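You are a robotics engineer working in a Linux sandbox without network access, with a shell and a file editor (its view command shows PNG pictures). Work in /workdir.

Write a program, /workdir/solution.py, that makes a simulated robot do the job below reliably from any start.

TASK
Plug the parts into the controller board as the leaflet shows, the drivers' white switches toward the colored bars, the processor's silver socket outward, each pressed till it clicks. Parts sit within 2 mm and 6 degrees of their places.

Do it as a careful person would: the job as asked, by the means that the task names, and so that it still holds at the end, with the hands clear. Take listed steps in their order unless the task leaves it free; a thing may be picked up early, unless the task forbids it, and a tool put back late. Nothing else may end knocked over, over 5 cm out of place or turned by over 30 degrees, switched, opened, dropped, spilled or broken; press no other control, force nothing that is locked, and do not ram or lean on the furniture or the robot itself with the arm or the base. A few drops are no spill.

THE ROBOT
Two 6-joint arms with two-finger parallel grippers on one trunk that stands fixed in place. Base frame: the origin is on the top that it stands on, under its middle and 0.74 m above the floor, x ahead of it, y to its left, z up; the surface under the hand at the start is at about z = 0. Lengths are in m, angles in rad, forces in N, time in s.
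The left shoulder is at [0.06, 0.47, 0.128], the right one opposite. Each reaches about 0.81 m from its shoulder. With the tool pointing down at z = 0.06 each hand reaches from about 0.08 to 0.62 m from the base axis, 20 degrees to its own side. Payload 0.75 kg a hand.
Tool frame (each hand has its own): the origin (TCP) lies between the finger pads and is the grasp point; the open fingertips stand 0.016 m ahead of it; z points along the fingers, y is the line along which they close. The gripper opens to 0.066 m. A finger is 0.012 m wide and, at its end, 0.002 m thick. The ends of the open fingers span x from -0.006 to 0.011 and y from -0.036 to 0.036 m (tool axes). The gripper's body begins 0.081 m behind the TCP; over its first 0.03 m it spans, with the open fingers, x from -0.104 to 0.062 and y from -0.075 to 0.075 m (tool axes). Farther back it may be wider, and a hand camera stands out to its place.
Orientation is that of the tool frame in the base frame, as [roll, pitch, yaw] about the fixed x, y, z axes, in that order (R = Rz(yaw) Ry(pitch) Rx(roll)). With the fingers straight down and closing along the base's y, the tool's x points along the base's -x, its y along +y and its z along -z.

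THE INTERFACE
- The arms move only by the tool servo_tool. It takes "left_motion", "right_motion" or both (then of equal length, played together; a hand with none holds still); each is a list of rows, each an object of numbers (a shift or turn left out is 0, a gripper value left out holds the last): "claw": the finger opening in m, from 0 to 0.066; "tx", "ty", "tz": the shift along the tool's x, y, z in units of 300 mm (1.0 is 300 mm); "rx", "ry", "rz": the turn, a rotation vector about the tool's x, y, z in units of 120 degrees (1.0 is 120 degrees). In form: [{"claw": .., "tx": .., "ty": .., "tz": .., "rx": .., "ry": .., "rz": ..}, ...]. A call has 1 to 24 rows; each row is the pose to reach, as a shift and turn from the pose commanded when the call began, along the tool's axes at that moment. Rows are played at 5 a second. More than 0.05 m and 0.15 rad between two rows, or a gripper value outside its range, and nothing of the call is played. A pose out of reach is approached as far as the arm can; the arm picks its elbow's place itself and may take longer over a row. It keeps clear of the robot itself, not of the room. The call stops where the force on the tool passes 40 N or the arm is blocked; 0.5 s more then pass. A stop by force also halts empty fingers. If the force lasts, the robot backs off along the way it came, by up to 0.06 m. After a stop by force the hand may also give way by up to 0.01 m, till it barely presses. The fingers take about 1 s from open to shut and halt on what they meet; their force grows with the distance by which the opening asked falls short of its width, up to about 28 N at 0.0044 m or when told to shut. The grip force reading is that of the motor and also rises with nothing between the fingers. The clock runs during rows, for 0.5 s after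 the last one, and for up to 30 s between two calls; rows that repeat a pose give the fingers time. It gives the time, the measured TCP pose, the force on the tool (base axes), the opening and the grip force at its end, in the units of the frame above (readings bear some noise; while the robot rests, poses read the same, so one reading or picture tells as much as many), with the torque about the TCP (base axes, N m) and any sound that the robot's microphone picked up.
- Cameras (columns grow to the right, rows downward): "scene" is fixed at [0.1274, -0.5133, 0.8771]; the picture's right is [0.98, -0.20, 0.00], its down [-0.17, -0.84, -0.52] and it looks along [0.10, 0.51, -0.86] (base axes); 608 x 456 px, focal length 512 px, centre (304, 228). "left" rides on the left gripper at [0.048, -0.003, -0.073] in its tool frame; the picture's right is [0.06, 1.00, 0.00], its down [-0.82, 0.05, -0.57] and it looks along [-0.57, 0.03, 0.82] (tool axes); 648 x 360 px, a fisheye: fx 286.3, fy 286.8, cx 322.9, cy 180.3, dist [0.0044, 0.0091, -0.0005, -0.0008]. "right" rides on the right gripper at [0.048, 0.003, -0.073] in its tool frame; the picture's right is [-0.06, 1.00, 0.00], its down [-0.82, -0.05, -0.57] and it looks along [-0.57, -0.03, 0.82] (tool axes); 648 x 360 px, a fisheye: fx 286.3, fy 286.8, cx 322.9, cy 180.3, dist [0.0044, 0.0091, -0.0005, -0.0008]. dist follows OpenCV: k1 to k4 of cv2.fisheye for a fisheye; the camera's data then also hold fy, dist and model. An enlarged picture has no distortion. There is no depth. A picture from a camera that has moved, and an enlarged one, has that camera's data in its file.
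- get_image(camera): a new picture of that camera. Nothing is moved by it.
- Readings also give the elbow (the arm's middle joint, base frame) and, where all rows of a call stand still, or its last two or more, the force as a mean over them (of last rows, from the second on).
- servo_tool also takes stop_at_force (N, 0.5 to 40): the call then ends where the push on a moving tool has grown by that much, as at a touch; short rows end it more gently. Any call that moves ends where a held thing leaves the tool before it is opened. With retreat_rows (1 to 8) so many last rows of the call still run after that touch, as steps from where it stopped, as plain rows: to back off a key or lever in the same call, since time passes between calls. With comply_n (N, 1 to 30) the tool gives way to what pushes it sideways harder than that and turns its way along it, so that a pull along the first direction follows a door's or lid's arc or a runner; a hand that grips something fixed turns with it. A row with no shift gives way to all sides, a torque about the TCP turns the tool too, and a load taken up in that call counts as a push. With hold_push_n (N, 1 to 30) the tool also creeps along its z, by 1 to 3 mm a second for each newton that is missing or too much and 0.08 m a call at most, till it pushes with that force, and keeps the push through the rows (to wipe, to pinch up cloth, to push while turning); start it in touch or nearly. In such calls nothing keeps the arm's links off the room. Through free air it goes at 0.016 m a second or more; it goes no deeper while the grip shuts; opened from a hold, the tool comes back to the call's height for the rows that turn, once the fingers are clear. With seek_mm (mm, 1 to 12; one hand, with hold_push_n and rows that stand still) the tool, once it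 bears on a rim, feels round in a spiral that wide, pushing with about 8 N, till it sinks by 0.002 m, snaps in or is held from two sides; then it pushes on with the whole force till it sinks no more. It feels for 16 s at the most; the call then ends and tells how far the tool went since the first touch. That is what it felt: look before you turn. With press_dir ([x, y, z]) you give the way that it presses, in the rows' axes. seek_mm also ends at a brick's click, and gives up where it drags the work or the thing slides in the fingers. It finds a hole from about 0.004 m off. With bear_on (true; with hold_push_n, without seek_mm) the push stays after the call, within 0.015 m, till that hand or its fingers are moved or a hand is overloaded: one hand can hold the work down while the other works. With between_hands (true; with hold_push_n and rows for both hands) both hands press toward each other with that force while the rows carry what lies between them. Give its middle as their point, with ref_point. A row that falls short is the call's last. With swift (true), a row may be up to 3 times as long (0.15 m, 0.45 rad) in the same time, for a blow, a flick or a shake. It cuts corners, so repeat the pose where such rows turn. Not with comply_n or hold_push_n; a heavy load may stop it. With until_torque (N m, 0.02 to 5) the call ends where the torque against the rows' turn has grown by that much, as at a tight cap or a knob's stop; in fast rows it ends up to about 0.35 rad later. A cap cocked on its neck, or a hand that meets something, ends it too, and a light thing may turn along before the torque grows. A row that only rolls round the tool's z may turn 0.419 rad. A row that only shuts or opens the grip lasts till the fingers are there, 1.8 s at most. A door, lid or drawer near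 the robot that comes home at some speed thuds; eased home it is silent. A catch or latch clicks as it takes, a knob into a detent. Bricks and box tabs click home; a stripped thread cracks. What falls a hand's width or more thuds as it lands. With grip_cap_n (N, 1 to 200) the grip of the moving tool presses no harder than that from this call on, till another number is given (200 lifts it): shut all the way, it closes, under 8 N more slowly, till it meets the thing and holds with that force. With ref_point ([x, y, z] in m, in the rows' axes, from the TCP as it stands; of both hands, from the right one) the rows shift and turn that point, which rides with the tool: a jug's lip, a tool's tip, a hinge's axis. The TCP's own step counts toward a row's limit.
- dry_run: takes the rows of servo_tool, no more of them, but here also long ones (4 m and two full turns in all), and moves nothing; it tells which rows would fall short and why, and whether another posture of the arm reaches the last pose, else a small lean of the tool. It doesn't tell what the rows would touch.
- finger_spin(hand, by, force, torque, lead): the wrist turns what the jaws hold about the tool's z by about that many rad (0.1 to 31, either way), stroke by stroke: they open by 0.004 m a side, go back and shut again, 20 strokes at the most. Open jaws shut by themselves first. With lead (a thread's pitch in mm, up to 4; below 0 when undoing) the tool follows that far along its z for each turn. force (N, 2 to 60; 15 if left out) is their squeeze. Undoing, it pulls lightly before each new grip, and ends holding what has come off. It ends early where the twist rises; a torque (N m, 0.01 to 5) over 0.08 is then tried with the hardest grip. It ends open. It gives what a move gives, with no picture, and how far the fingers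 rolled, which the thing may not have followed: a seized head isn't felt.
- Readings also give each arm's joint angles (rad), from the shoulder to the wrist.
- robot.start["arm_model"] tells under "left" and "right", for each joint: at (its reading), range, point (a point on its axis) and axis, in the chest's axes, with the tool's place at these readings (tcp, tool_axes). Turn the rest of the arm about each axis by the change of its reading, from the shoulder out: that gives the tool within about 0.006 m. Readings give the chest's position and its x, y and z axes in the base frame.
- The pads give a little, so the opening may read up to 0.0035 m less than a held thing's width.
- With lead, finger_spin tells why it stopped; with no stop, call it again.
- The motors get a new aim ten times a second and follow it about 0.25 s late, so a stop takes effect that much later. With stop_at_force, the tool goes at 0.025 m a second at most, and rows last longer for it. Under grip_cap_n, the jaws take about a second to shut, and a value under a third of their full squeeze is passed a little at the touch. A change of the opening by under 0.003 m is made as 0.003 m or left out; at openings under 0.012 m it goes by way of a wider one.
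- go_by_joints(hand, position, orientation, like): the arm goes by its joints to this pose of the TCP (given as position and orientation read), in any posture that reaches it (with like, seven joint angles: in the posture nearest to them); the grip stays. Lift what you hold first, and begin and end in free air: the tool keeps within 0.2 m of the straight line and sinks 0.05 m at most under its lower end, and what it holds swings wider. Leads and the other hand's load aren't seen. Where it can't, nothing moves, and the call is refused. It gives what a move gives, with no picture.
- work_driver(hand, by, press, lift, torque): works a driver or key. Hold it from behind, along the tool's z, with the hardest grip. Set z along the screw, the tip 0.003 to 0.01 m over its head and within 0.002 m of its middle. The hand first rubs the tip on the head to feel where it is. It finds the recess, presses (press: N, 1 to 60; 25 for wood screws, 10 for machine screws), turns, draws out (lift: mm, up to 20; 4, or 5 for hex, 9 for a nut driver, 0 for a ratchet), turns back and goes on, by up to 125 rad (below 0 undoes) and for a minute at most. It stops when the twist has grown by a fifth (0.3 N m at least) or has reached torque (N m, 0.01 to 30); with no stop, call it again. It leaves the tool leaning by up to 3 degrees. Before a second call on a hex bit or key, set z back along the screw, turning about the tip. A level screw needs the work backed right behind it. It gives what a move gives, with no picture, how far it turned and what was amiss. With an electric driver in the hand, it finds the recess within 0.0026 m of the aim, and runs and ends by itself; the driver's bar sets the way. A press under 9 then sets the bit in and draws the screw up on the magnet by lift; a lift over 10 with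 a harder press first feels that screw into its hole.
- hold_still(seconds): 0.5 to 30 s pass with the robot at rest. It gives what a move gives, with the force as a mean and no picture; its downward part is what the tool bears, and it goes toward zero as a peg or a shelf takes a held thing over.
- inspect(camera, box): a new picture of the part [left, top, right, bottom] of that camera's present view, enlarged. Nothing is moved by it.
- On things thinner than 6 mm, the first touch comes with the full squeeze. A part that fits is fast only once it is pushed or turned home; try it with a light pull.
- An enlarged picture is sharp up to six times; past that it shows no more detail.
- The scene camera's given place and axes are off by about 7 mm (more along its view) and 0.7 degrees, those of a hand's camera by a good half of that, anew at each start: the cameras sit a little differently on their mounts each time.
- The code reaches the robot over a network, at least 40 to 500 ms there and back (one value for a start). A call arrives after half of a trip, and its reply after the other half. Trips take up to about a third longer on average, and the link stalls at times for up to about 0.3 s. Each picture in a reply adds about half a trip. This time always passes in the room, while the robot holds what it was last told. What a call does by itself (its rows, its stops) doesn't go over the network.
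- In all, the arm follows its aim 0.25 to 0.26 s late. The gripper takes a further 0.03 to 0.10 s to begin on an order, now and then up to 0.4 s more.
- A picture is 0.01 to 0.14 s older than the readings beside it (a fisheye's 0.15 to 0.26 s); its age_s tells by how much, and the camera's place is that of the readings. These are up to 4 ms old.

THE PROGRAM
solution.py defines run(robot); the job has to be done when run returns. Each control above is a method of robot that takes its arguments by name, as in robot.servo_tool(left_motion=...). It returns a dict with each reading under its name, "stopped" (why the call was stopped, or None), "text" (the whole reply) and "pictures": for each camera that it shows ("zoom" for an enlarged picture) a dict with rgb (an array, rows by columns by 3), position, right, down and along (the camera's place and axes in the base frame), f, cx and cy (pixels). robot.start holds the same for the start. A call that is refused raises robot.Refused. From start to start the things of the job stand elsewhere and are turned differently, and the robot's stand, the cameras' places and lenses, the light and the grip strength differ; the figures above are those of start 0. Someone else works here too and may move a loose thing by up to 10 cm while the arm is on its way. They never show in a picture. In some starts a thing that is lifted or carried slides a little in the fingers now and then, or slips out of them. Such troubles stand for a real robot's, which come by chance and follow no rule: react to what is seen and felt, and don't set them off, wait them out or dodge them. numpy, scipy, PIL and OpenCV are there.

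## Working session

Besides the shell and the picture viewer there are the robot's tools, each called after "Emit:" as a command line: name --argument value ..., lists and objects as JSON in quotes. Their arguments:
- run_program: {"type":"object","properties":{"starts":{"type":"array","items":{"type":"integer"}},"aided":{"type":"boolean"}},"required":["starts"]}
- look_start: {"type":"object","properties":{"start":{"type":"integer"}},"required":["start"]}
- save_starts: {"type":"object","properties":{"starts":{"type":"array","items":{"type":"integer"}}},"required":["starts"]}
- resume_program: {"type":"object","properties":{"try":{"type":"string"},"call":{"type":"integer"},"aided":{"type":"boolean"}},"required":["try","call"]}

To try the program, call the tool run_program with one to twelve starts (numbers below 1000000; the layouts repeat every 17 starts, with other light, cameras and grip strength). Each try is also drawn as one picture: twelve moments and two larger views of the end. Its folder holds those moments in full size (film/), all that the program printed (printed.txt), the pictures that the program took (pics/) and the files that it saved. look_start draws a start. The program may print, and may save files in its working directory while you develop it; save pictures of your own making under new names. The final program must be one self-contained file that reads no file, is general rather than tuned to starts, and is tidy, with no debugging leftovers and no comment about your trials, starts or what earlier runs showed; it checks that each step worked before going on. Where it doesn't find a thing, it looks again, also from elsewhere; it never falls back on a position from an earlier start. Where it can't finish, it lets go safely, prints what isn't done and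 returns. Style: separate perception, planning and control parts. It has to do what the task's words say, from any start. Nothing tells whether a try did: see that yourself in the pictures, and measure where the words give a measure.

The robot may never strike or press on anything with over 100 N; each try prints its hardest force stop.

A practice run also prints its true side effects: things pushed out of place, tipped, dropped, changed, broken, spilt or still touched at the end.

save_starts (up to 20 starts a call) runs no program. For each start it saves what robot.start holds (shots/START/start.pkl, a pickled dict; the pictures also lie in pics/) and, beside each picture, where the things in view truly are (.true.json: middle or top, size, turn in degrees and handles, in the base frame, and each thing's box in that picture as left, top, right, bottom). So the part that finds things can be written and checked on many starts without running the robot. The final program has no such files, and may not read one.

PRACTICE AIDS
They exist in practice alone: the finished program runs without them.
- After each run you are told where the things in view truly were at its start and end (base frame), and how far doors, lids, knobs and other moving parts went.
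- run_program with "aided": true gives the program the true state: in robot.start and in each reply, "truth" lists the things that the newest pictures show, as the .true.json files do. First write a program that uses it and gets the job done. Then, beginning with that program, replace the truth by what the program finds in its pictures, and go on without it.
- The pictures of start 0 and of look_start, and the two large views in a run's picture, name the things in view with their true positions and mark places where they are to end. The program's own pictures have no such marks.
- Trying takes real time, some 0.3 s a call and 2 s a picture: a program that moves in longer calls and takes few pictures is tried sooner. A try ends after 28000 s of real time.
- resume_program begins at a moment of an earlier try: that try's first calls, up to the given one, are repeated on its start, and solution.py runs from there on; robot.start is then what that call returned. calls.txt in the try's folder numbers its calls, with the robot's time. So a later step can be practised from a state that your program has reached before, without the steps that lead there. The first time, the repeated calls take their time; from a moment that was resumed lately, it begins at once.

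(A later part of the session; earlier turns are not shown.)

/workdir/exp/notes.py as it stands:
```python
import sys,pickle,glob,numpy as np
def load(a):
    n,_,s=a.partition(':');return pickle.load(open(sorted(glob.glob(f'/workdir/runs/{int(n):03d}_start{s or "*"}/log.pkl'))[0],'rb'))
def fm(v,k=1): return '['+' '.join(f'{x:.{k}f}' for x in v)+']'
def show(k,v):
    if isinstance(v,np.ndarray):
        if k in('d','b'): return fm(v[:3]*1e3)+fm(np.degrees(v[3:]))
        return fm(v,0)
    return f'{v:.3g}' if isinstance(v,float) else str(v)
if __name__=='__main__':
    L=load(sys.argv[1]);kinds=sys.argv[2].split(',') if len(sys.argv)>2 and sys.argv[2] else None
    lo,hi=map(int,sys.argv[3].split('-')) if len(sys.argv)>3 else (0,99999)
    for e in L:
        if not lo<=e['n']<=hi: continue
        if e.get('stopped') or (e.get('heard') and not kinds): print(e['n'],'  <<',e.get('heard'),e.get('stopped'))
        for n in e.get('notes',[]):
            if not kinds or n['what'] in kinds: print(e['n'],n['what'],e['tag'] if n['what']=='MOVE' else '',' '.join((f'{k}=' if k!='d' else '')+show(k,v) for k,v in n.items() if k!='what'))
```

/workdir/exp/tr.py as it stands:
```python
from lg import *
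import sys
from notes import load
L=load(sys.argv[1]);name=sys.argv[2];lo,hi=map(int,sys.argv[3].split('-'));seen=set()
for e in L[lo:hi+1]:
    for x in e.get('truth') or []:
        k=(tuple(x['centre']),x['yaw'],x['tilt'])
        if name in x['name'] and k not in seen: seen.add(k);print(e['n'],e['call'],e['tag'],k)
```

```bash
cd /workdir && cat src/p_plug.py src/q_job.py
```

```text
# ======================================================================================
# Control: getting a part into its socket
# ======================================================================================

PUSHES = (8, 14, 20, 26, 32, 38)      # as asked of the joints' springs; their friction takes a third of it


def sideways(miss):
    return np.linalg.norm(miss[:2])


class Insertion:
    """Lands a held part's pins on the mouth of its socket, and pushes until it clicks."""

    OFFSETS = np.array([(0, 0), (0, 0), (0.6, 0.6), (-0.6, -0.6), (0.6, -0.6), (-0.6, 0.6)]) * MM

    def __init__(self, arm, eyes, load, seat):
        self.arm, self.eyes, self.load = arm, eyes, load
        self.mouth = shifted(seat, load.kind.stroke * Z)
        self.board = eyes.scene.board
        arm.link.listen()

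    @property
    def clicked(self):
        return self.arm.link.clicked

    @property
    def placed(self):
        """The part's pose on the board, if it lies in the fingers as it was last seen."""
        return inverse(self.board) @ self.arm.tool @ self.load.pose

    @property
    def miss(self):
        return step_between(self.mouth, self.placed)

    @property
    def has_entered(self):
        miss = self.miss
        return miss[2] < -1.2 * MM and sideways(miss) < 2 * MM and np.linalg.norm(miss[3:]) < 14 * DEG

    def tool_at(self, height, offset=(0, 0)):
        return self.board @ shifted(self.mouth, np.r_[offset, height]) @ inverse(self.load.pose)

    def look(self):
        self.board = self.eyes.see_load(self.arm.side, self.load)
        note(what="look", d=self.miss)  # DEV

    def attempt(self, offset):
        """Tells whether the part has gone into its socket, home or not. If it has not, it is lifted off again."""
        for height in (8 * MM, 5 * MM, 4 * MM):
            self.arm.step(self.tool_at(height, offset))
            note(what="hover", d=self.miss)  # DEV
        self.look()
        if self._land(offset):
            self._push()
        self.arm.relax()
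        if not self.clicked:
            self.look()
        if self.clicked or self.has_entered:
            return True
        lift = self.arm.fine_turns((self.board @ self.placed)[:3, 3], max(10 * MM - self.miss[2], 5 * MM) * Z)
        self.arm.travel([self.arm.angles + lift], stride=0.005)
        self.look()
        return False

    def _trust_touch(self, height):
        """The pins touched the mouth at this supposed height. A picture is least sure along its line of sight, so the error lies there."""
        arm = self.arm
        sight = unit(self.load.pose[:3, 3] - arm.calibration.mounts[arm.side][:3, 3])
        self.load.pose = shifted(self.load.pose, sight * height / max(0.6, -arm.tool[2, :3] @ sight))
        note(what="touch", h=height * 1e3)  # DEV

    def _land(self, offset):
        """Dabs the pins on the socket, correcting the aim each time, until they come down at the right spot."""
        arm, axes = self.arm, self.board[:3, :3]
        spot = apply(self.board @ self.mouth, np.zeros(3)) + axes @ np.r_[offset, 0]
        landing = arm.angles + arm.fine_turns(spot, spot - (arm.tool @ self.load.pose)[:3, 3])
        for count in range(7):
            arm.dab(landing, spot, lift=5 * MM, depth=4 * MM)
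            miss = self.miss[:3] - np.r_[offset, 0]
            note(what="dab", d=self.miss, f=arm.force)  # DEV
            if miss[2] > 1.8 * MM and count < 2:
                self._trust_touch(miss[2])
                landing = landing + arm.fine_turns(spot, miss[2] * Z)
                miss = self.miss[:3] - np.r_[offset, 0]
            elif sideways(miss) < (0.55 + 0.05 * count) * MM or miss[2] < -3 * MM and sideways(miss) < 1.2 * MM and self.load.kind is BLOCK:
                return True
            landing = landing - max(0.4, 1 / (count + 1.4)) * arm.fine_turns(spot, axes @ (miss * (1, 1, 0)))
        return False

    def _push(self):
        """Pushes harder and harder. It ends at the click, or where the part sticks, strays or slides in the fingers."""
        start = miss = self.miss
        stroke = self.load.kind.stroke
        for force in PUSHES:
            tool = self.tool_at(miss[2] - 0.5 * MM, miss[:2])
            bearable = self.arm.push(tool, apply(tool, FINGERTIP), -force * Z)
            progress, miss = miss[2] - self.miss[2], self.miss
            note(what="push", n=force, d=miss, f=self.arm.force, click=self.clicked)  # DEV
            sticks = force > PUSHES[0] and progress < 0.4 * MM and miss[2] > 1.5 * MM - stroke
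            strays = sideways(miss - start) > 1.8 * MM
            slides = miss[2] < -(stroke + 2.5 * MM if self.load.grip.central else stroke / 2)
            if sticks and not self.clicked and start[2] - miss[2] < 1.3 * MM and self.load.kind is not BLOCK:
                self._trust_touch(miss[2] + 0.5 * MM)
            if self.clicked or sticks or strays or slides or not bearable:
                return


def press_with_fingertips(arm, tool):
    """Presses down on what lies under the fingertips at this pose. Tells whether it clicked."""
    arm.link.listen()
    for height in (10 * MM, 5 * MM, 3 * MM):
        arm.step(shifted(tool, height * Z))
    arm.step(shifted(tool, -MM * Z), in_touch=True)
    for force in PUSHES + (44,):
        bearable = arm.push(shifted(tool, (arm.tool[2, 3] - tool[2, 3]) * Z), apply(tool, FINGERTIP), -force * Z)
        miss = step_between(tool, arm.tool)
        note(what="press", n=force, d=miss, f=arm.force, click=arm.link.clicked)  # DEV
        if arm.link.clicked or not bearable or sideways(miss) > 4 * MM or miss[2] < -10 * MM:
            break
    arm.relax()
    return arm.link.clicked


# ======================================================================================
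# Control: the job
# ======================================================================================

class Job:
    SURVEY = [(0.22, 0.22, 0.24, 0, 20), (0.18, 0.18, 0.24, 90, 20), (0.26, 0.3, 0.24, 90, -10), (0.42, 0.42, 0.24, 0, 0),
              (0.42, 0.26, 0.24, 0, -10), (0.34, 0.06, 0.24, 0, 0)]
    FINGER_LOOKS = [(0.3, 0.3, 0.22), (0.26, 0.38, 0.22, 30), Hands.PARKED]
    CLOSE_LOOKS = [(0.18, 0), (0.26, 1), (0.22, 4)]       # the distance, and which of the viewpoints

    def __init__(self, robot):
        self.link = Link(robot)
        self.eyes = Eyes(self.link)
        self.scene, self.calibration = self.eyes.scene, self.eyes.calibration
        self.planner = Planner(self.scene)
        self.hands = Hands(self.link, self.planner)
        self.load = None      # what the working hand has taken up
        self.shunned = []     # the holds with which a move has failed
        self.pressed = []     # the slots at which a part has stuck, once for each time
        self.sweep = []       # the looks that cover the table, the next one first

    # ---- finding the board and the parts ----

    def begin(self):
        between_hands = np.mean([arm.tool[:3, 3] for arm in self.hands.arms.values()], axis=0)
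        for side in SIDES:
            self.eyes.find_board(self.eyes.view_of(side, self.eyes.lenses[side]), between_hands)
        for side, arm in self.hands.arms.items():
            arm.anchor()
            pictures = []
            for place in self.FINGER_LOOKS:
                self.hands.go_straight(arm, hand_pose(side, *place), stride=0.04)
                pictures.append(self.eyes.whole(side))
            self.eyes.learn_mount(side, pictures)
        views = [view for side in SIDES for view in self.tour(side)]
        if self.scene.board is None:
            raise Unseen("the controller board is not in sight")
        for view in views:
            self.scene.take_in(view)
        self.sweep = [(spot, *look) for look in ((0.25, 0), (0.19, 3)) for spot in self.planner.hiding_places()]

    def tour(self, side):
        """Takes a parked hand's camera over its half of the table and close over the board. Gives the views of the table."""
        def look_from(*place):
            self.hands.go_straight(self.hands.arms[side], hand_pose(side, *place), stride=0.04)
            view = self.eyes.wide(side)
            seen = self.scene.board is not None and self.eyes.see_board(view)
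            if not seen and not self.calibration.board_sightings(side):
                self.eyes.find_board(view, view.aim_point(0) if self.scene.board is None else self.scene.board[:3, 3])
            return view

        views = [look_from(*place) for place in self.SURVEY]
        if self.scene.board is not None:
            x, y = np.clip(self.scene.board[:2, 3] * (1, SIDES[side]), (0.3, 0.04), (0.36, 0.1))
            for number, place in enumerate([(0.13, -80, 0), (0.13, 75, -15), (0.18, 0, 0), (0.2, 40, 0), (0.2, -40, 0)]):
                if number < 2 or self.calibration.board_sightings(side) < 5:
                    look_from(x, y, *place)
        self.hands.go_straight(self.hands.arms[side], hand_pose(side, *Hands.PARKED), stride=0.04)
        return views

    def look_at(self, spot, distance, choice, sought):
        note(what="SEARCH", at=spot * 1e3)  # DEV
        viewpoints = self.planner.viewpoints(spot * (1, 1, 0), distance)
        viewpoints.sort(key=lambda viewpoint: viewpoint[0] != self.hands.working)
        if viewpoints:
            side, tool = viewpoints[choice % len(viewpoints)]
            self.hands.go_over(self.hands.take(side), tool, claw=0.066)
            self.eyes.survey(side, sought)

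    def retrace(self, slots):
        """Looks where parts for these slots have vanished, as long as there are too few of them."""
        for lost in self.scene.lost[::-1]:
            needed = sum(slot.kind is lost.kind for slot in slots)
            if needed:
                self.scene.lost.remove(lost)
            for look in self.CLOSE_LOOKS:
                if sum(part.kind is lost.kind for part in self.scene.loose) < needed:
                    self.look_at(lost.middle, *look, [lost.kind])

    def search(self, slots):
        """Looks again at the known parts for these slots, and then all over. Gives the first move that this allows, or None."""
        kinds = {slot.kind for slot in slots}
        spots = [part.middle for part in self.scene.loose if part.kind in kinds][:3]
        close_looks = [(spot, *look) for look in self.CLOSE_LOOKS for spot in spots]
        for _ in range(len(close_looks) + len(self.sweep)):
            if close_looks:
                self.look_at(*close_looks.pop(0), kinds)
            else:
                look = self.sweep.pop(0)      # a look that ends in a mishap is not tried again
                self.look_at(*look, kinds)
                self.sweep.append(look)
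            move = self.planner.next_move(slots, self.shunned)
            if move:
                return move
        return None

    # ---- moving one part ----

    def approach(self, arm, move):
        """Brings a hand over a part. Gives the part's pose as seen from there, or None if it no longer lies as was planned for."""
        part, planned = move.part, move.part.pose
        hover = self.planner.raised(arm.side, planned @ move.grip.tool, max(0.045, apply(planned @ move.grip.tool, FINGERTIP)[2] + 0.03))
        self.hands.go_over(arm, hover, claw=max(move.grip.width, 0.014) + MARGINS[0])
        view = self.eyes.survey(arm.side)
        distance, angle = gap(planned, part.pose)
        if part not in self.scene.loose or distance > 0.012 or angle > 10 * DEG:
            return None
        fit = fit_resting(view, part.kind, part.pose, self.scene.solids(without=part))
        note(what="pick", kind=part.kind.name, sup=fit.support, d=step_between(planned, view.camera @ fit.pose))  # DEV
        return shifted(part.pose, (view.camera @ fit.pose)[:3, 3] - part.pose[:3, 3])

    def drag(self, arm, move, lying):
        """Pulls a part along the table, between the fingers or, if it lies flat, under their shut tips."""
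        start, end = lying @ move.grip.tool, dragged(move, lying)
        opening, lean = (move.grip.width + MARGINS[1], 0) if move.grip.width else (0.0, 2 * MM)
        self.hands.go_straight(arm, self.planner.raised(arm.side, shifted(start, 0.022 * Z), 0), claw=opening)
        for height in (12 * MM, 6 * MM, 4 * MM):
            arm.step(shifted(start, height * Z))
        self.scene.loose.remove(move.part)
        self.scene.lost.append(Part(move.part.kind, move.goal))
        arm.step(shifted(start, -lean * Z), in_touch=True)
        arm.relax()
        arm.open(0.0)
        for spot in np.linspace(start[:3, 3], end[:3, 3], 9):
            level = max(arm.tool[2, 3], end[2, 3]) - lean if lean else end[2, 3]
            arm.step(pose((*spot[:2], level), start[:3, :3]), in_touch=True)
            note(what="drag", d=step_between(start, arm.tool), f=arm.force, w=arm.width * 1e3)  # DEV
        arm.relax()
        arm.open(opening)
        self.hands.rise(arm, 0.025)

    def pick(self, arm, move, lying):
        """Takes up a part. Gives the load, or None if there is no room for the fingers after all."""
        part, grip, goal = move.part, move.grip, lying @ move.grip.tool
        opening = HeightMap(self.scene, part).opening_for(shifted(part.pose @ grip.tool, MM * Z), grip.width)
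        if not opening:
            return None
        self.hands.go_straight(arm, self.planner.raised(arm.side, shifted(goal, 0.022 * Z), 0), claw=opening)
        for height in (12 * MM, 4 * MM):
            arm.step(shifted(goal, height * Z))
        gripped = arm.settle(goal) and arm.grasp(grip.width)
        note(what="atgrip", d=step_between(goal, arm.tool), bias=arm.bias * 1e3, w=arm.width * 1e3)  # DEV
        self.scene.loose.remove(part)
        if not gripped:
            self.scene.lost.append(part)
            raise Mishap(f"the {part.kind.name} was not gripped")
        held = inverse(arm.tool) @ lying
        return Load(part.kind, grip, shifted(held, -apply(held, apply(grip.tool, FINGERTIP))[1] * Y))

    def set_down(self, arm, load, goal):
        self.hands.go_over(arm, shifted(goal, 0.016 * Z) @ inverse(load.pose), load)
        with contextlib.suppress(Unseen):
            self.eyes.see_load(arm.side, load)
        for height in (8 * MM, 3 * MM):
            arm.step(shifted(goal, height * Z) @ inverse(load.pose))
        arm.step(shifted(goal, -1.5 * MM * Z) @ inverse(load.pose), in_touch=True)
        arm.relax()
        note(what="setdown", d=step_between(goal, arm.tool @ load.pose))  # DEV
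        record = self.scene.loose if load.kind.symmetric else self.scene.lost      # a keyed part is looked over afresh
        record.append(Part(load.kind, levelled(arm.tool @ load.pose, goal)))
        self.let_go(arm)

    def plug(self, arm, load, slot, goal):
        seat = nearest_seat(slot, inverse(self.scene.board) @ goal)
        insertion = Insertion(arm, self.eyes, load, seat)
        self.hands.go_over(arm, insertion.tool_at(14 * MM), load)
        insertion.look()
        for offset in Insertion.OFFSETS:
            if not self.planner.can_plug(arm.side, load, self.scene.board @ seat):
                raise Mishap(f"the {load.kind.name} has slid too far in the fingers")
            if insertion.attempt(offset):
                break
        else:
            raise Mishap(f"the {load.kind.name} does not go into {slot.name}")
        self.scene.placed[slot] = seat if insertion.clicked else insertion.placed
        if insertion.clicked:
            self.scene.clicked.add(slot)
        self.let_go(arm)
        self.hands.rise(arm, 0.022)
        self.check(arm, slot)

    def check(self, arm, slot):
        """Looks at a part that was left in its socket. If it does not stand there, it counts as loose again."""
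        seen = self.eyes.see_in_socket(arm.side, slot)
        miss = None if seen is None else step_between(nearest_seat(slot, seen), seen)
        if slot in self.scene.clicked and (seen is None or np.linalg.norm(miss[:3]) < 3.5 * MM):
            return
        self.scene.clicked.discard(slot)
        if seen is not None and sideways(miss) < 2.5 * MM and np.linalg.norm(miss[3:]) < 15 * DEG:
            self.scene.placed[slot] = seen
            return
        left = self.scene.placed.pop(slot)
        (self.scene.lost if seen is None else self.scene.loose).append(Part(slot.kind, self.scene.board @ (left if seen is None else seen)))

    def press(self, slot):
        """Presses home a part that stands in its socket. If that does not help, it is to be taken out and plugged in anew."""
        self.pressed.append(slot)
        choice = self.planner.pressing_pose(slot, self.hands.working)
        if choice is None or self.pressed.count(slot) % 3 == 0:
            self.scene.loose.append(Part(slot.kind, self.scene.board @ self.scene.placed.pop(slot)))
            return
        side, tool, opening = choice
        arm = self.hands.take(side)
        self.hands.go_over(arm, shifted(tool, 0.02 * Z), claw=opening)
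        if press_with_fingertips(arm, tool):
            self.scene.clicked.add(slot)
            self.scene.placed[slot] = nearest_seat(slot, self.scene.placed[slot])
        self.hands.rise(arm, 0.025)
        arm.open(0.05)
        self.check(arm, slot)

    def carry_out(self, move):
        arm = self.hands.take(move.side)
        self.shunned.append((move.part.kind, move.side, move.grip))
        with contextlib.suppress(Dropped):
            lying = self.approach(arm, move)
            if lying is not None and move.drags:
                self.drag(arm, move, lying)
            elif lying is not None:
                self.load = self.pick(arm, move, lying)
            if self.load and move.slot:
                self.plug(arm, self.load, move.slot, move.goal)
            elif self.load:
                self.set_down(arm, self.load, move.goal)
        self.shunned.pop()
        if self.load:
            raise Mishap(f"the {self.load.kind.name} slipped out of the fingers")

    def let_go(self, arm):
        opening, self.load = self.load.grip.width + MARGINS[1], None
        arm.open(opening)

    def free(self):
        """After a mishap: sets down what the working hand still holds, and draws the hand up."""
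        if not self.hands.working:
            return
        arm = self.hands.arms[self.hands.working]
        for _ in range(3):
            with contextlib.suppress(*SETBACKS):
                arm.anchor()
                move = arm.held_width and self.planner.way_to_table(arm.side, self.load, arm.tool @ self.load.pose)
                if move:
                    self.set_down(arm, self.load, move.goal)
                break
        with contextlib.suppress(Mishap):
            if self.load:
                self.scene.lost.append(Part(self.load.kind, arm.tool @ self.load.pose))
                self.let_go(arm)
            else:
                arm.open(min(arm.width + 0.008, 0.066))
            self.hands.rise(arm, 0.025)

    # ---- the leaflet's steps ----

    def advance(self, slots):
        """Does the next thing that these slots need. Tells whether there was anything that could be done."""
        standing = [slot for slot in slots if slot in self.scene.placed and slot not in self.scene.clicked]
        empty = [slot for slot in slots if slot not in self.scene.placed]
        if standing:
            self.press(standing[0])
            return True
        self.retrace(empty)
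        move = self.planner.next_move(empty, self.shunned) or self.search(empty)
        if move:
            TAG[0] = move.slot.name if move.slot else "table"  # DEV
            note(what="MOVE", kind=move.part.kind.name, side=move.side, at=move.part.middle * 1e3, w=move.grip.width * 1e3, tilt=tilt_of(move.goal @ move.grip.tool, -1) / DEG)  # DEV
            self.carry_out(move)
        return move is not None

    def fill(self, slots):
        """Works on one step of the leaflet. Tells whether all its parts have clicked home."""
        for _ in range(4 * len(slots) + 12):
            try:
                if self.scene.clicked.issuperset(slots) or not self.advance(slots):
                    break
            except SETBACKS as mishap:
                print(f"Trying again: {mishap}.")
                note(what="MISHAP", text=str(mishap))  # DEV
                self.free()
        return self.scene.clicked.issuperset(slots)

    def do(self):
        try:
            self.begin()
            note(what="survey", n=len(self.scene.loose))  # DEV
            for slots in LEAFLET_STEPS:
                if not self.fill(slots):
                    continue  # DEV
                    break
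            self.hands.park()
        except SETBACKS as mishap:
            print(f"Stopped: {mishap}.")
            self.free()
        undone = [f"{slot.kind.name} in {slot.name}" for slots in LEAFLET_STEPS for slot in slots if slot not in self.scene.clicked]
        print("Not done: " + ", ".join(undone) if undone else "All parts are plugged in and have clicked.")


def run(robot):
    Job(robot).do()
```

```bash
cd /workdir/exp && python w3.py 032 2>&1 | tail -40; python notes.py 032:462 MOVE,MISHAP,SEARCH 0-2000 | tail -20
```

```text
      165 search
      181 search
032:458 moves 21 table 2 press 1 maxF 22
      402 STOP stopped in row 9 (right hand): the held 
      405 search
032:459 moves 24 table 5 press 1 maxF 22
      178 search
      308 search
      355 search
      407 search
032:460 moves 20 table 3 press 1 maxF 22
      52 search
      319 search
      365 search
032:461 moves 17 table 1 press 1 maxF 21
032:462 moves 22 table 3 press 1 maxF 21
      462 STOP stopped in row 11 (right hand): the held
      465 search
      497 STOP stopped in row 10 (left hand): the held 
      500 search
      502 search
      515 search
      518 search
032:463 moves 17 table 1 press 1 maxF 22
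      406 yellow fuse later 0.80[4.8 -0.0 4.9][0.2 20.8 -0.1]
      408 yellow fuse later 0.87[-1.6 -0.1 -1.4][0.1 -6.4 0.1]
      418 yellow fuse later 0.67[3.9 1.1 4.7][1.4 17.1 -2.1]
      420 yellow fuse later 0.75[12.4 -1.4 -7.6][2.0 25.9 0.7]
032:464 moves 20 table 3 press 2 maxF 24
      220 search
      223 search
      267 search
      341 search
      403 gold driver later 0.78[5.5 0.1 -5.1][-0.5 9.6 0.1]
      413 press gold driver
032:465 moves 17 table 1 press 1 maxF 23
      339 search
032:466 moves 19 table 3 press 1 maxF 20
032:467 moves 19 table 2 press 1 maxF 20
      341 search
341 MOVE J5 kind=gold driver side=left at=[196 194 11] w=18.1 tilt=20
366 MOVE J6 kind=processor side=left at=[135 -39 12] w=15.9 tilt=0
405 MOVE the processor's socket kind=yellow fuse side=left at=[170 87 2] w=18 tilt=50
443 MOVE 20 A kind=red fuse side=right at=[272 -116 2] w=18 tilt=50
462   << None stopped in row 11 (right hand): the held thing left the tool; the commanded pose is now the measured one
462 MISHAP  text=the red fuse slipped out of the fingers
465 SEARCH  at=[330 61 13]
469 MOVE 10 A kind=red fuse side=left at=[341 44 14] w=12.5 tilt=1.67
487 MOVE table kind=red fuse side=left at=[107 40 2] w=19.1 tilt=1.67
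497   << None stopped in row 10 (left hand): the held thing left the tool; the commanded pose is now the measured one
497 MISHAP  text=the red fuse slipped out of the fingers
500 SEARCH  at=[150 56 58]
502 SEARCH  at=[150 56 58]
504 MOVE table kind=red fuse side=left at=[91 12 2] w=18 tilt=50
512 MISHAP  text=the red fuse was not gripped
515 SEARCH  at=[91 11 2]
518 SEARCH  at=[91 11 2]
520 MOVE 10 A kind=red fuse side=left at=[61 96 2] w=18 tilt=1.67
534 MOVE table kind=red fuse side=left at=[104 64 2] w=18 tilt=40
557 MOVE 10 A kind=relay side=right at=[304 -189 18] w=25.9 tilt=0
```

```bash
cd /workdir/exp && python notes.py 032:462 MOVE,MISHAP,pick,atgrip,held,look,setdown 400-560 | cut -c1-170; python tr.py 032:462 "red fuse" 440-540 | cut -c1-160 | head -40
```

```text
405 MOVE the processor's socket kind=yellow fuse side=left at=[170 87 2] w=18 tilt=50
408 pick  kind=yellow fuse sup=0.985 [-0.5 -0.1 -0.9][0.2 -0.4 0.0]
413 atgrip  [0.6 -0.2 -0.3][-0.1 -0.0 -0.1] bias=[-2 2 1 -4 -3 -2] w=18
416 held  sup=0.804 [-0.0 -0.1 -0.4][0.4 0.8 0.3]
416 look  [0.0 -1.5 13.6][-0.1 0.0 0.3]
420 held  sup=0.817 [0.1 -0.0 -0.2][0.1 -0.0 -0.1]
420 look  [-0.1 -0.9 3.3][-0.3 -0.2 0.1]
429 held  sup=0.827 [0.9 -0.0 0.7][0.1 4.0 -0.1]
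429 look  [0.7 0.1 -0.7][4.4 0.5 -0.4]
431 held  sup=0.804 [-0.2 0.0 0.0][0.1 -0.7 -0.2]
431 look  [1.0 -0.4 8.6][3.4 -0.8 0.4]
435 held  sup=0.863 [-0.0 0.0 0.0][-0.1 0.1 0.0]
435 look  [0.3 -0.4 3.1][-0.1 -0.2 0.0]
443 MOVE 20 A kind=red fuse side=right at=[272 -116 2] w=18 tilt=50
447 pick  kind=red fuse sup=0.943 [0.6 -0.6 -0.3][-0.2 0.7 0.2]
453 atgrip  [-0.5 0.5 0.7][0.3 0.1 0.3] bias=[-2 -0 -1 -1 0 -4] w=18
456 held  sup=0.925 [1.4 -0.5 2.1][1.6 1.0 0.7]
456 look  [2.4 5.5 11.9][0.5 1.1 0.3]
460 held  sup=0.889 [0.0 -0.0 -0.1][0.1 -0.1 0.0]
460 look  [0.7 -0.2 2.5][-0.3 -0.1 -0.2]
462   << None stopped in row 11 (right hand): the held thing left the tool; the commanded pose is now the measured one
462 MISHAP  text=the red fuse slipped out of the fingers
469 MOVE 10 A kind=red fuse side=left at=[341 44 14] w=12.5 tilt=1.67
473 pick  kind=red fuse sup=0.95 [-0.5 0.7 0.6][-0.2 0.7 -0.1]
480 atgrip  [0.4 0.3 0.5][-0.2 -0.1 0.2] bias=[2 2 -4 5 5 -0] w=11.2
482 held  sup=0.8 [0.3 0.2 0.5][-0.6 -3.1 -0.1]
486 setdown  [-0.9 0.3 -0.9][0.3 0.3 0.1]
487 MOVE table kind=red fuse side=left at=[107 40 2] w=19.1 tilt=1.67
489 pick  kind=red fuse sup=0.796 [-0.2 -0.5 -1.5][0.2 -0.4 0.8]
496 atgrip  [0.3 -2.1 0.7][-0.4 -0.2 -0.0] bias=[2 -1 -8 5 4 -4] w=17.6
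497   << None stopped in row 10 (left hand): the held thing left the tool; the commanded pose is now the measured one
497 MISHAP  text=the red fuse slipped out of the fingers
504 MOVE table kind=red fuse side=left at=[91 12 2] w=18 tilt=50
507 pick  kind=red fuse sup=0.962 [-0.3 -1.2 -2.4][0.3 -0.2 -0.1]
512 atgrip  [-0.3 -0.1 0.3][0.1 0.1 0.0] bias=[2 -3 -6 6 4 -9] w=0
512 MISHAP  text=the red fuse was not gripped
520 MOVE 10 A kind=red fuse side=left at=[61 96 2] w=18 tilt=1.67
522 pick  kind=red fuse sup=0.823 [0.4 0.6 -1.8][0.9 0.1 -0.2]
527 atgrip  [-0.0 -0.2 0.1][0.1 -0.1 0.1] bias=[-1 -1 -1 0 -3 -6] w=16.9
529 held  sup=0.746 [-0.2 0.1 -0.2][-0.1 1.0 0.2]
533 setdown  [0.2 0.1 -1.1][-0.4 0.0 0.2]
534 MOVE table kind=red fuse side=left at=[104 64 2] w=18 tilt=40
537 pick  kind=red fuse sup=0.976 [-0.9 -1.1 -1.3][0.4 -0.7 0.7]
542 atgrip  [-0.0 0.5 0.4][-0.2 0.1 0.1] bias=[-2 -2 2 -8 -3 3] w=18
545 held  sup=0.827 [-0.0 -0.0 -0.3][0.2 0.9 -0.2]
545 look  [-2.0 -1.1 12.2][0.2 0.0 0.5]
549 held  sup=0.829 [0.0 -0.0 0.0][-0.0 0.1 0.0]
549 look  [-0.4 -0.5 2.9][-0.3 -0.1 0.3]
557 MOVE 10 A kind=relay side=right at=[304 -189 18] w=25.9 tilt=0
440 servo_tool 20 A ((0.27, -0.121, 0.002), -68.0, 87)
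453 servo_tool 10 A ((0.27, -0.12, 0.003), -69.0, 87)
454 servo_tool 10 A ((0.331, 0.004, 0.086), 42.0, 48)
455 servo_tool 10 A ((0.342, 0.058, 0.043), 90.0, 1)
457 servo_tool 10 A ((0.338, 0.059, 0.037), 90.0, 0)
458 servo_tool 10 A ((0.337, 0.059, 0.036), 90.0, 0)
459 servo_tool 10 A ((0.337, 0.059, 0.034), 90.0, 0)
461 servo_tool 10 A ((0.337, 0.061, 0.031), 89.0, 2)
462 servo_tool 10 A ((0.34, 0.04, 0.015), 82.0, 87)
477 servo_tool table ((0.341, 0.04, 0.016), 82.0, 73)
478 servo_tool table ((0.341, 0.04, 0.015), 81.0, 76)
479 servo_tool table ((0.341, 0.039, 0.016), 82.0, 73)
480 servo_tool table ((0.34, 0.039, 0.015), 82.0, 85)
481 servo_tool table ((0.108, 0.037, 0.02), 29.0, 85)
483 servo_tool table ((0.106, 0.037, 0.012), 29.0, 86)
484 servo_tool table ((0.107, 0.036, 0.008), 30.0, 86)
485 servo_tool table ((0.106, 0.036, 0.004), 30.0, 86)
486 servo_tool table ((0.105, 0.037, 0.004), 30.0, 85)
487 servo_tool table ((0.106, 0.037, 0.002), 30.0, 87)
496 servo_tool table ((0.106, 0.034, 0.003), 31.0, 87)
497 servo_tool table ((0.09, 0.009, 0.002), -22.0, 87)
508 servo_tool 10 A ((0.061, 0.093, 0.002), -23.0, 87)
527 servo_tool table ((0.061, 0.093, 0.002), -23.0, 88)
528 servo_tool table ((0.101, 0.06, 0.022), -60.0, 88)
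530 servo_tool table ((0.102, 0.061, 0.011), -60.0, 87)
531 servo_tool table ((0.102, 0.06, 0.007), -60.0, 87)
532 servo_tool table ((0.103, 0.061, 0.003), -60.0, 87)
534 servo_tool table ((0.103, 0.061, 0.002), -60.0, 87)
```

```bash
cd /workdir && cat src/j_plan.py
```

```text
# ======================================================================================
# Planning: which part goes where, by which hand, and along which way
# ======================================================================================

CARRY_HEIGHT = 0.06
SIDES = {"left": 1, "right": -1}


@dataclass(eq=False)
class Move:
    cost: float
    part: Part
    side: str
    grip: Grip
    goal: np.ndarray          # where the part is to be, in the room
    slot: Slot = None         # None: it is brought onto the table, to be taken up from there in a better way
    drags: bool = False       # whether it is pulled along the table instead of being lifted


@dataclass(eq=False)
class Load:
    kind: Kind
    grip: Grip
    pose: np.ndarray          # the part's pose in the tool
    support: float = 0.72     # how well its last picture bore it out

    @property
    def present_grip(self):
        return replace(self.grip, tool=inverse(self.pose))


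def cheapest(moves):
    return min(filter(None, moves), key=lambda move: move.cost, default=None)


def tilt_of(placed, upright=1):
    return np.arccos(np.clip(upright * placed[2, 2], -1, 1))


def tilt_cost(tool):
    return (tilt_of(tool, -1) / (20 * DEG)) ** 2


def seats(slot):
    return slot.kind.alike(slot.seat())


def nearest_seat(slot, placed):
    return min(seats(slot), key=lambda seat: gap(seat, placed)[1])


class Planner:
    SET_DOWN_COST = 3.0

    def __init__(self, scene):
        self.scene, self.calibration = scene, scene.calibration

    def room(self, side, tool):
        """How far the arm is from its limits at a pose. It also has to stay off its own base, the post and the walls."""
        chain, (right, left) = self.calibration.chains[side], self.scene.ground.edges
        wrist, shoulder = (tool[:3, 3] - chain.hand * tool[:3, 2])[:2], chain.shoulder[:2]
        reach, angles = wrist - shoulder, self.calibration.angles_for(side, tool)
        nearest = shoulder + reach * np.clip(-shoulder @ reach / (reach @ reach), 0, 1)
        elbow = shoulder + chain.upper * np.cos(angles[1]) * unit(reach)
        if np.linalg.norm(reach) < 0.14 or np.linalg.norm(nearest) < 0.085 or not right + 0.055 < elbow[1] < left - 0.055:
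            return -1.0
        return chain.room(angles)

    def strain(self, side, tool):
        """The cost of working at a pose, coming down on it from above."""
        room = min(self.room(side, tool), self.room(side, shifted(tool, 0.025 * Z)))
        return tilt_cost(tool) + 0.12 / (room + 0.05) if room > 0.06 else np.inf

    def holds(self, kind, placed, heights, among=None):
        """The cost of each (side, grip) with which a hand can hold a part that is at this pose."""
        costs = {}
        for grip, sides in among.items() if among is not None else ((grip, SIDES) for grip in grips_for(kind)):
            tool = placed @ grip.tool
            if tilt_of(tool, -1) < 62 * DEG:
                strains = {(side, grip): self.strain(side, tool) for side in sides}
                opening = min(strains.values()) < np.inf and heights.opening_for(tool, grip.width)
                if opening:
                    extra = grip.cost / 2 + (grip.width + MARGINS[0] - opening) / (2 * MM)
                    costs.update((hold, cost + extra) for hold, cost in strains.items() if cost < np.inf)
        return costs

    def plugging_holds(self, kind, seat, heights):
        """As `holds`, but it counts against a hold if the camera would see the board at a flat angle, or a fuse end-on."""
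        def view_cost(side, grip):
            sight = (seat @ grip.tool)[:3, :3] @ unit(FINGERTIP - self.calibration.mounts[side][:3, 3])
            slant = np.arccos(-sight[2])
            return (slant / (50 * DEG)) ** 4 + 1.5 * (kind in FUSES and slant < 19 * DEG)
        return {hold: cost + view_cost(*hold) for hold, cost in self.holds(kind, seat, heights).items()}

    def next_move(self, slots, shunned=()):
        """The best first move toward filling one of these slots, or None. What has fallen on the board comes first."""
        parts = [part for part in self.scene.loose if any(slot.kind is part.kind for slot in slots)]
        fallen = [part for part in parts if self.scene.is_on_board(part)]
        stuck = (part for part in parts if part not in fallen and not self.holds(part.kind, part.pose, HeightMap(self.scene, part)))
        return (cheapest(self._best_move([part], slots, shunned, HeightMap(self.scene, part)) for part in fallen)
                or cheapest(map(self._by_any_grip, fallen))
                or self._best_move(parts, slots, shunned, HeightMap(self.scene))
                or cheapest(map(self._by_dragging, stuck)))

    def _best_move(self, parts, slots, shunned, heights):
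        slots = [slot for slot in slots if any(slot.kind is part.kind for part in parts)]
        sources = {part: {hold: cost + 3 * shunned.count((part.kind, *hold)) + 2 * (part.support == 0) for hold, cost
                          in self.holds(part.kind, part.pose, HeightMap(self.scene, part)).items()} for part in parts}
        goals = [(slot, self.scene.board @ seat, self.plugging_holds(slot.kind, self.scene.board @ seat, heights))
                 for slot in slots for seat in seats(slot)]
        best = cheapest(Move(source[hold] + cost, part, *hold, goal, slot) for part, source in sources.items()
                        for slot, goal, ends in goals if slot.kind is part.kind for hold, cost in ends.items() if hold in source)
        for part in sorted(parts, key=lambda part: min(sources[part].values(), default=np.inf)):
            ends = {}
            for hold, cost in (entry for slot, _, costs in goals if slot.kind is part.kind for entry in costs.items()):
                ends[hold] = min(cost, ends.get(hold, np.inf))
            least = self.SET_DOWN_COST + min(sources[part].values(), default=np.inf) + min(ends.values(), default=np.inf)
            if least < (best.cost if best else np.inf):
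                best = cheapest([best, self._by_way_of_table(part, sources[part], ends)])
                if best:
                    break
        return best

    def _by_way_of_table(self, part, starts, ends):
        """The best move that sets a part down so that it can then be plugged in, or at least lies more upright."""
        heights = HeightMap(self.scene, part)
        spots = self.free_spots(part, heights)
        for rests in ([part.kind.usual_rest], part.kind.rests):
            moves = [move for rest in rests for twin in (part.kind.alike(rest) if abs(rest[2, 2]) < 0.99 else [rest])
                     for move in self._set_downs(part, twin, spots, heights, starts, ends)]
            if moves:
                return cheapest(moves)
        return None

    def _set_downs(self, part, rest, spots, heights, starts, ends):
        kind, first, second = part.kind, by_grip(starts, rest), by_grip(ends, rest)
        for spot, yaw in itertools.product(spots, range(0, 360, 30)):
            placed = pose(rotation=about_z(yaw * DEG)) @ rest
            placed = shifted(placed, (spot - apply(placed, kind.shape.middle)) * (1, 1, 0))
            there = self.holds(kind, placed, heights, first)
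            if there:
                hold = min(there, key=lambda hold: starts[hold] + there[hold])
                onward = min((cost + ends[hold] for hold, cost in self.holds(kind, placed, heights, second).items()),
                             default=30 + 10 * gap_in_tilt(placed, kind.usual_rest))
                yield Move(self.SET_DOWN_COST + starts[hold] + there[hold] + onward, part, *hold, placed)

    def _by_any_grip(self, part):
        """The best move that lifts a part out of a tight place by whatever the fingers can get at, and sets it down."""
        starts = self.holds(part.kind, part.pose, HeightMap(self.scene, part), dict.fromkeys(offhand_grips(part), SIDES))
        return self._by_way_of_table(part, starts, {})

    def _by_dragging(self, part):
        """The best move that drags a part to where it can be gripped, or at least nearer to the robot."""
        kind, heights, goals = part.kind, HeightMap(self.scene, part), []
        flat = kind in FUSES and abs(part.pose[2, 1]) > 0.85
        for distance, angle in itertools.product((0.022, 0.032, 0.042) if flat else (0.03, 0.06), range(0, 360, 30)):
            goal = shifted(kind.laid_flat(part.pose), distance * about_z(angle * DEG) @ X)
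            if heights.clearance(apply(goal, kind.shape.corners), heights.snug) > -0.5 * MM:
                onward = min(self.holds(kind, goal, heights).values(), default=20)
                goals.append((distance / 0.02 + np.linalg.norm(goal[:2, 3]) / 0.04 + onward, goal))
        ways = ([(side, touch) for side, rotation in self.stances(part.middle, (-15, 0, 15, 30)) for touch in touches(part, rotation)]
                if flat else itertools.product(SIDES, clasps(part)))
        moves = []
        for side, grip in ways:
            start = self._dragging_cost(side, grip, part.pose @ grip.tool, heights) + grip.cost
            moves += [Move(start + cost, part, side, grip, goal, drags=True) for cost, goal in goals if start < np.inf]
        return next((move for move in sorted(moves, key=lambda move: move.cost)
                     if self._dragging_cost(move.side, move.grip, dragged(move, part.pose), heights) < np.inf), None)

    def _dragging_cost(self, side, grip, tool, heights):
        return self.strain(side, tool) if heights.admits(tool, grip.width and grip.width + MARGINS[1]) else np.inf

    def way_to_table(self, side, load, placed):
        """The best move that sets down a part that a hand holds at this pose. If it has slid far in, the fingertips may land first."""
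        return self._by_way_of_table(Part(load.kind, placed), {(side, load.present_grip): 0, (side, load.grip): 20}, {})

    def can_plug(self, side, load, seat):
        """Whether a part can still be plugged in as it now lies in the fingers."""
        distance, angle = gap(inverse(load.grip.tool), load.pose)
        tool = seat @ inverse(load.pose)
        return distance < 2 * MM and angle < 4 * DEG or (
            self.room(side, tool) > 0.03 and HeightMap(self.scene).admits(shifted(tool, 1.5 * MM * Z), load.grip.width + 5 * MM))

    def pressing_pose(self, slot, rather):
        """The side, the pose and the opening for pressing straight down on the part that stands in a slot, or None."""
        placed, heights, options = self.scene.placed[slot], HeightMap(self.scene, slot), []
        for side, press in itertools.product(SIDES, presses_for(slot.kind)):
            tips = apply(placed @ press.tool, FINGERTIP + np.outer((-1, 1), press.width / 2 * Y))
            rotation = nearest_seat(slot, placed)[:3, :3] @ press.tool[:3, :3]
            tool = self.scene.board @ pose(np.r_[tips.mean(axis=0)[:2], tips[:, 2].max()] - rotation @ FINGERTIP, rotation)
            cost = self.strain(side, tool) + press.cost + (side != rather)
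            if cost < np.inf and heights.admits(shifted(tool, -slot.kind.stroke / 2 * Z), press.width):
                options.append((cost, side, tool, press.width))
        return min(options, key=lambda option: option[0])[1:] if options else None

    def free_spots(self, part, heights, count=5):
        """Bare spots with room around them, spread out, and within easy reach of both hands where that can be."""
        grid = self.scene.ground.grid
        free = cv2.distanceTransform(np.uint8(heights.heights[::2, ::2] == 0), cv2.DIST_L2, 3) * Ground.CELL
        reaches = [np.linalg.norm((grid - chain.shoulder)[..., :2], axis=-1) for chain in self.calibration.chains.values()]
        merit = np.minimum(free, 0.06) - np.maximum(*reaches)
        merit[(free < part.kind.shape.radius + 0.016) | (grid[..., 0] < 0.1) | ~self.scene.ground.bare] = -np.inf
        chosen = []
        while len(chosen) < count and merit.max() > -np.inf:
            chosen.append(grid.reshape(-1, 3)[merit.argmax()])
            merit[np.linalg.norm(grid - chosen[-1], axis=-1) < 0.04 * len(chosen)] = -np.inf
        return chosen

    def raised(self, side, tool, height):
        """The pose with the fingertips lifted to a height, and moved to or from the shoulder as far as the arm needs."""
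        tool = shifted(tool, max(0, height - apply(tool, FINGERTIP)[2]) * Z)
        inward = unit((self.calibration.chains[side].shoulder - tool[:3, 3]) * (1, 1, 0))
        options = (shifted(tool, inward * steps * 0.004) for steps, in outward(25))
        return next((option for option in options if self.room(side, option) > 0.05), tool)

    def route(self, side, start, goal, load):
        """Joint angles to pass through between two raised poses, with these points (tool's frame) kept in the clear."""
        chain, heights = self.calibration.chains[side], HeightMap(self.scene)
        points = np.vstack([HAND_BODY, load])
        end = self.calibration.angles_for(side, goal)

        def drawn_in(angles, radius, height):
            middle = chain.angles(pose(chain.shoulder * (1, 1, 0) + (radius, 0, height), POINTING_DOWN))
            return np.r_[angles[0], middle[1:5], angles[5]]

        def clearance(way):
            return min(heights.clearance(apply(self.calibration.tool(side, angles), points), heights.roomy)
                       for a, b in zip([start] + way, way) for angles in np.linspace(a, b, 24))

        ways = [[end]] + [[drawn_in(angles, radius, height) for angles in via] + [end]
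                          for radius, height in ((0.46, 0.12), (0.36, 0.16), (0.3, 0.22))
                          for via in ([(start + end) / 2], [start], [end], [start, end])]
        enough = min(0.004, clearance([start]), heights.clearance(apply(goal, points), heights.roomy)) - 0.001
        return next((way for way in ways if clearance(way) > enough), None) or max(ways, key=clearance)

    def hiding_places(self):
        """Spots all over the table, first those where bare table borders on what is unknown."""
        ground = self.scene.ground
        known = ground.bare | ~ground.is_off(self.scene.board)
        share = cv2.blur(np.float32(known), (30, 30))[::28, ::28].ravel()
        spots = ground.grid[::28, ::28].reshape(-1, 3)
        within = (spots[:, 0] > 0.05) & (spots[:, 0] < 0.7) & (np.abs(spots[:, 1]) < 0.6) & (share > 0.1)
        return list(spots[within][np.argsort(share[within])])

    def stances(self, point, leans):
        """Ways for either hand to stand over a point, its fingers leaning away from the shoulder by these degrees."""
        for (side, chain), lean, yaw in itertools.product(self.calibration.chains.items(), leans, range(0, 360, 45)):
            yield side, about_z(heading(point - chain.shoulder)) @ about_y(-lean * DEG) @ about_z(yaw * DEG) @ POINTING_DOWN

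    def viewpoints(self, point, distance):
        """Poses, each with its side, from which a hand's camera sees a point clear of the fingers. The easiest first."""
        heights, options = HeightMap(self.scene), []
        for side, rotation in self.stances(point, (0, 15, 30)):
            offset = self.calibration.mounts[side][:3, 3] + distance * unit(np.array([-0.2, 0, 1]))
            tool = pose(point - rotation @ offset, rotation)
            cost = self.strain(side, tool)
            if cost < np.inf and heights.admits(shifted(tool, -0.02 * Z), 0.066):
                options.append((cost, side, tool))
        return [(side, tool) for _, side, tool in sorted(options, key=lambda option: option[0])]


def dragged(move, placed):
    """Where the tool ends that drags a part from this pose."""
    return shifted(placed @ move.grip.tool, apply(move.goal, move.part.kind.shape.middle) - apply(placed, move.part.kind.shape.middle))


def by_grip(holds, rest):
    """The sides of the holds that best suit a part in this way of lying, listed under their grips."""
    costs = {hold: cost + tilt_cost(rest @ hold[1].tool) for hold, cost in holds.items()}
    sides = {}
    for side, grip in sorted(costs, key=costs.get)[:30]:
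        sides.setdefault(grip, []).append(side)
    return sides
```

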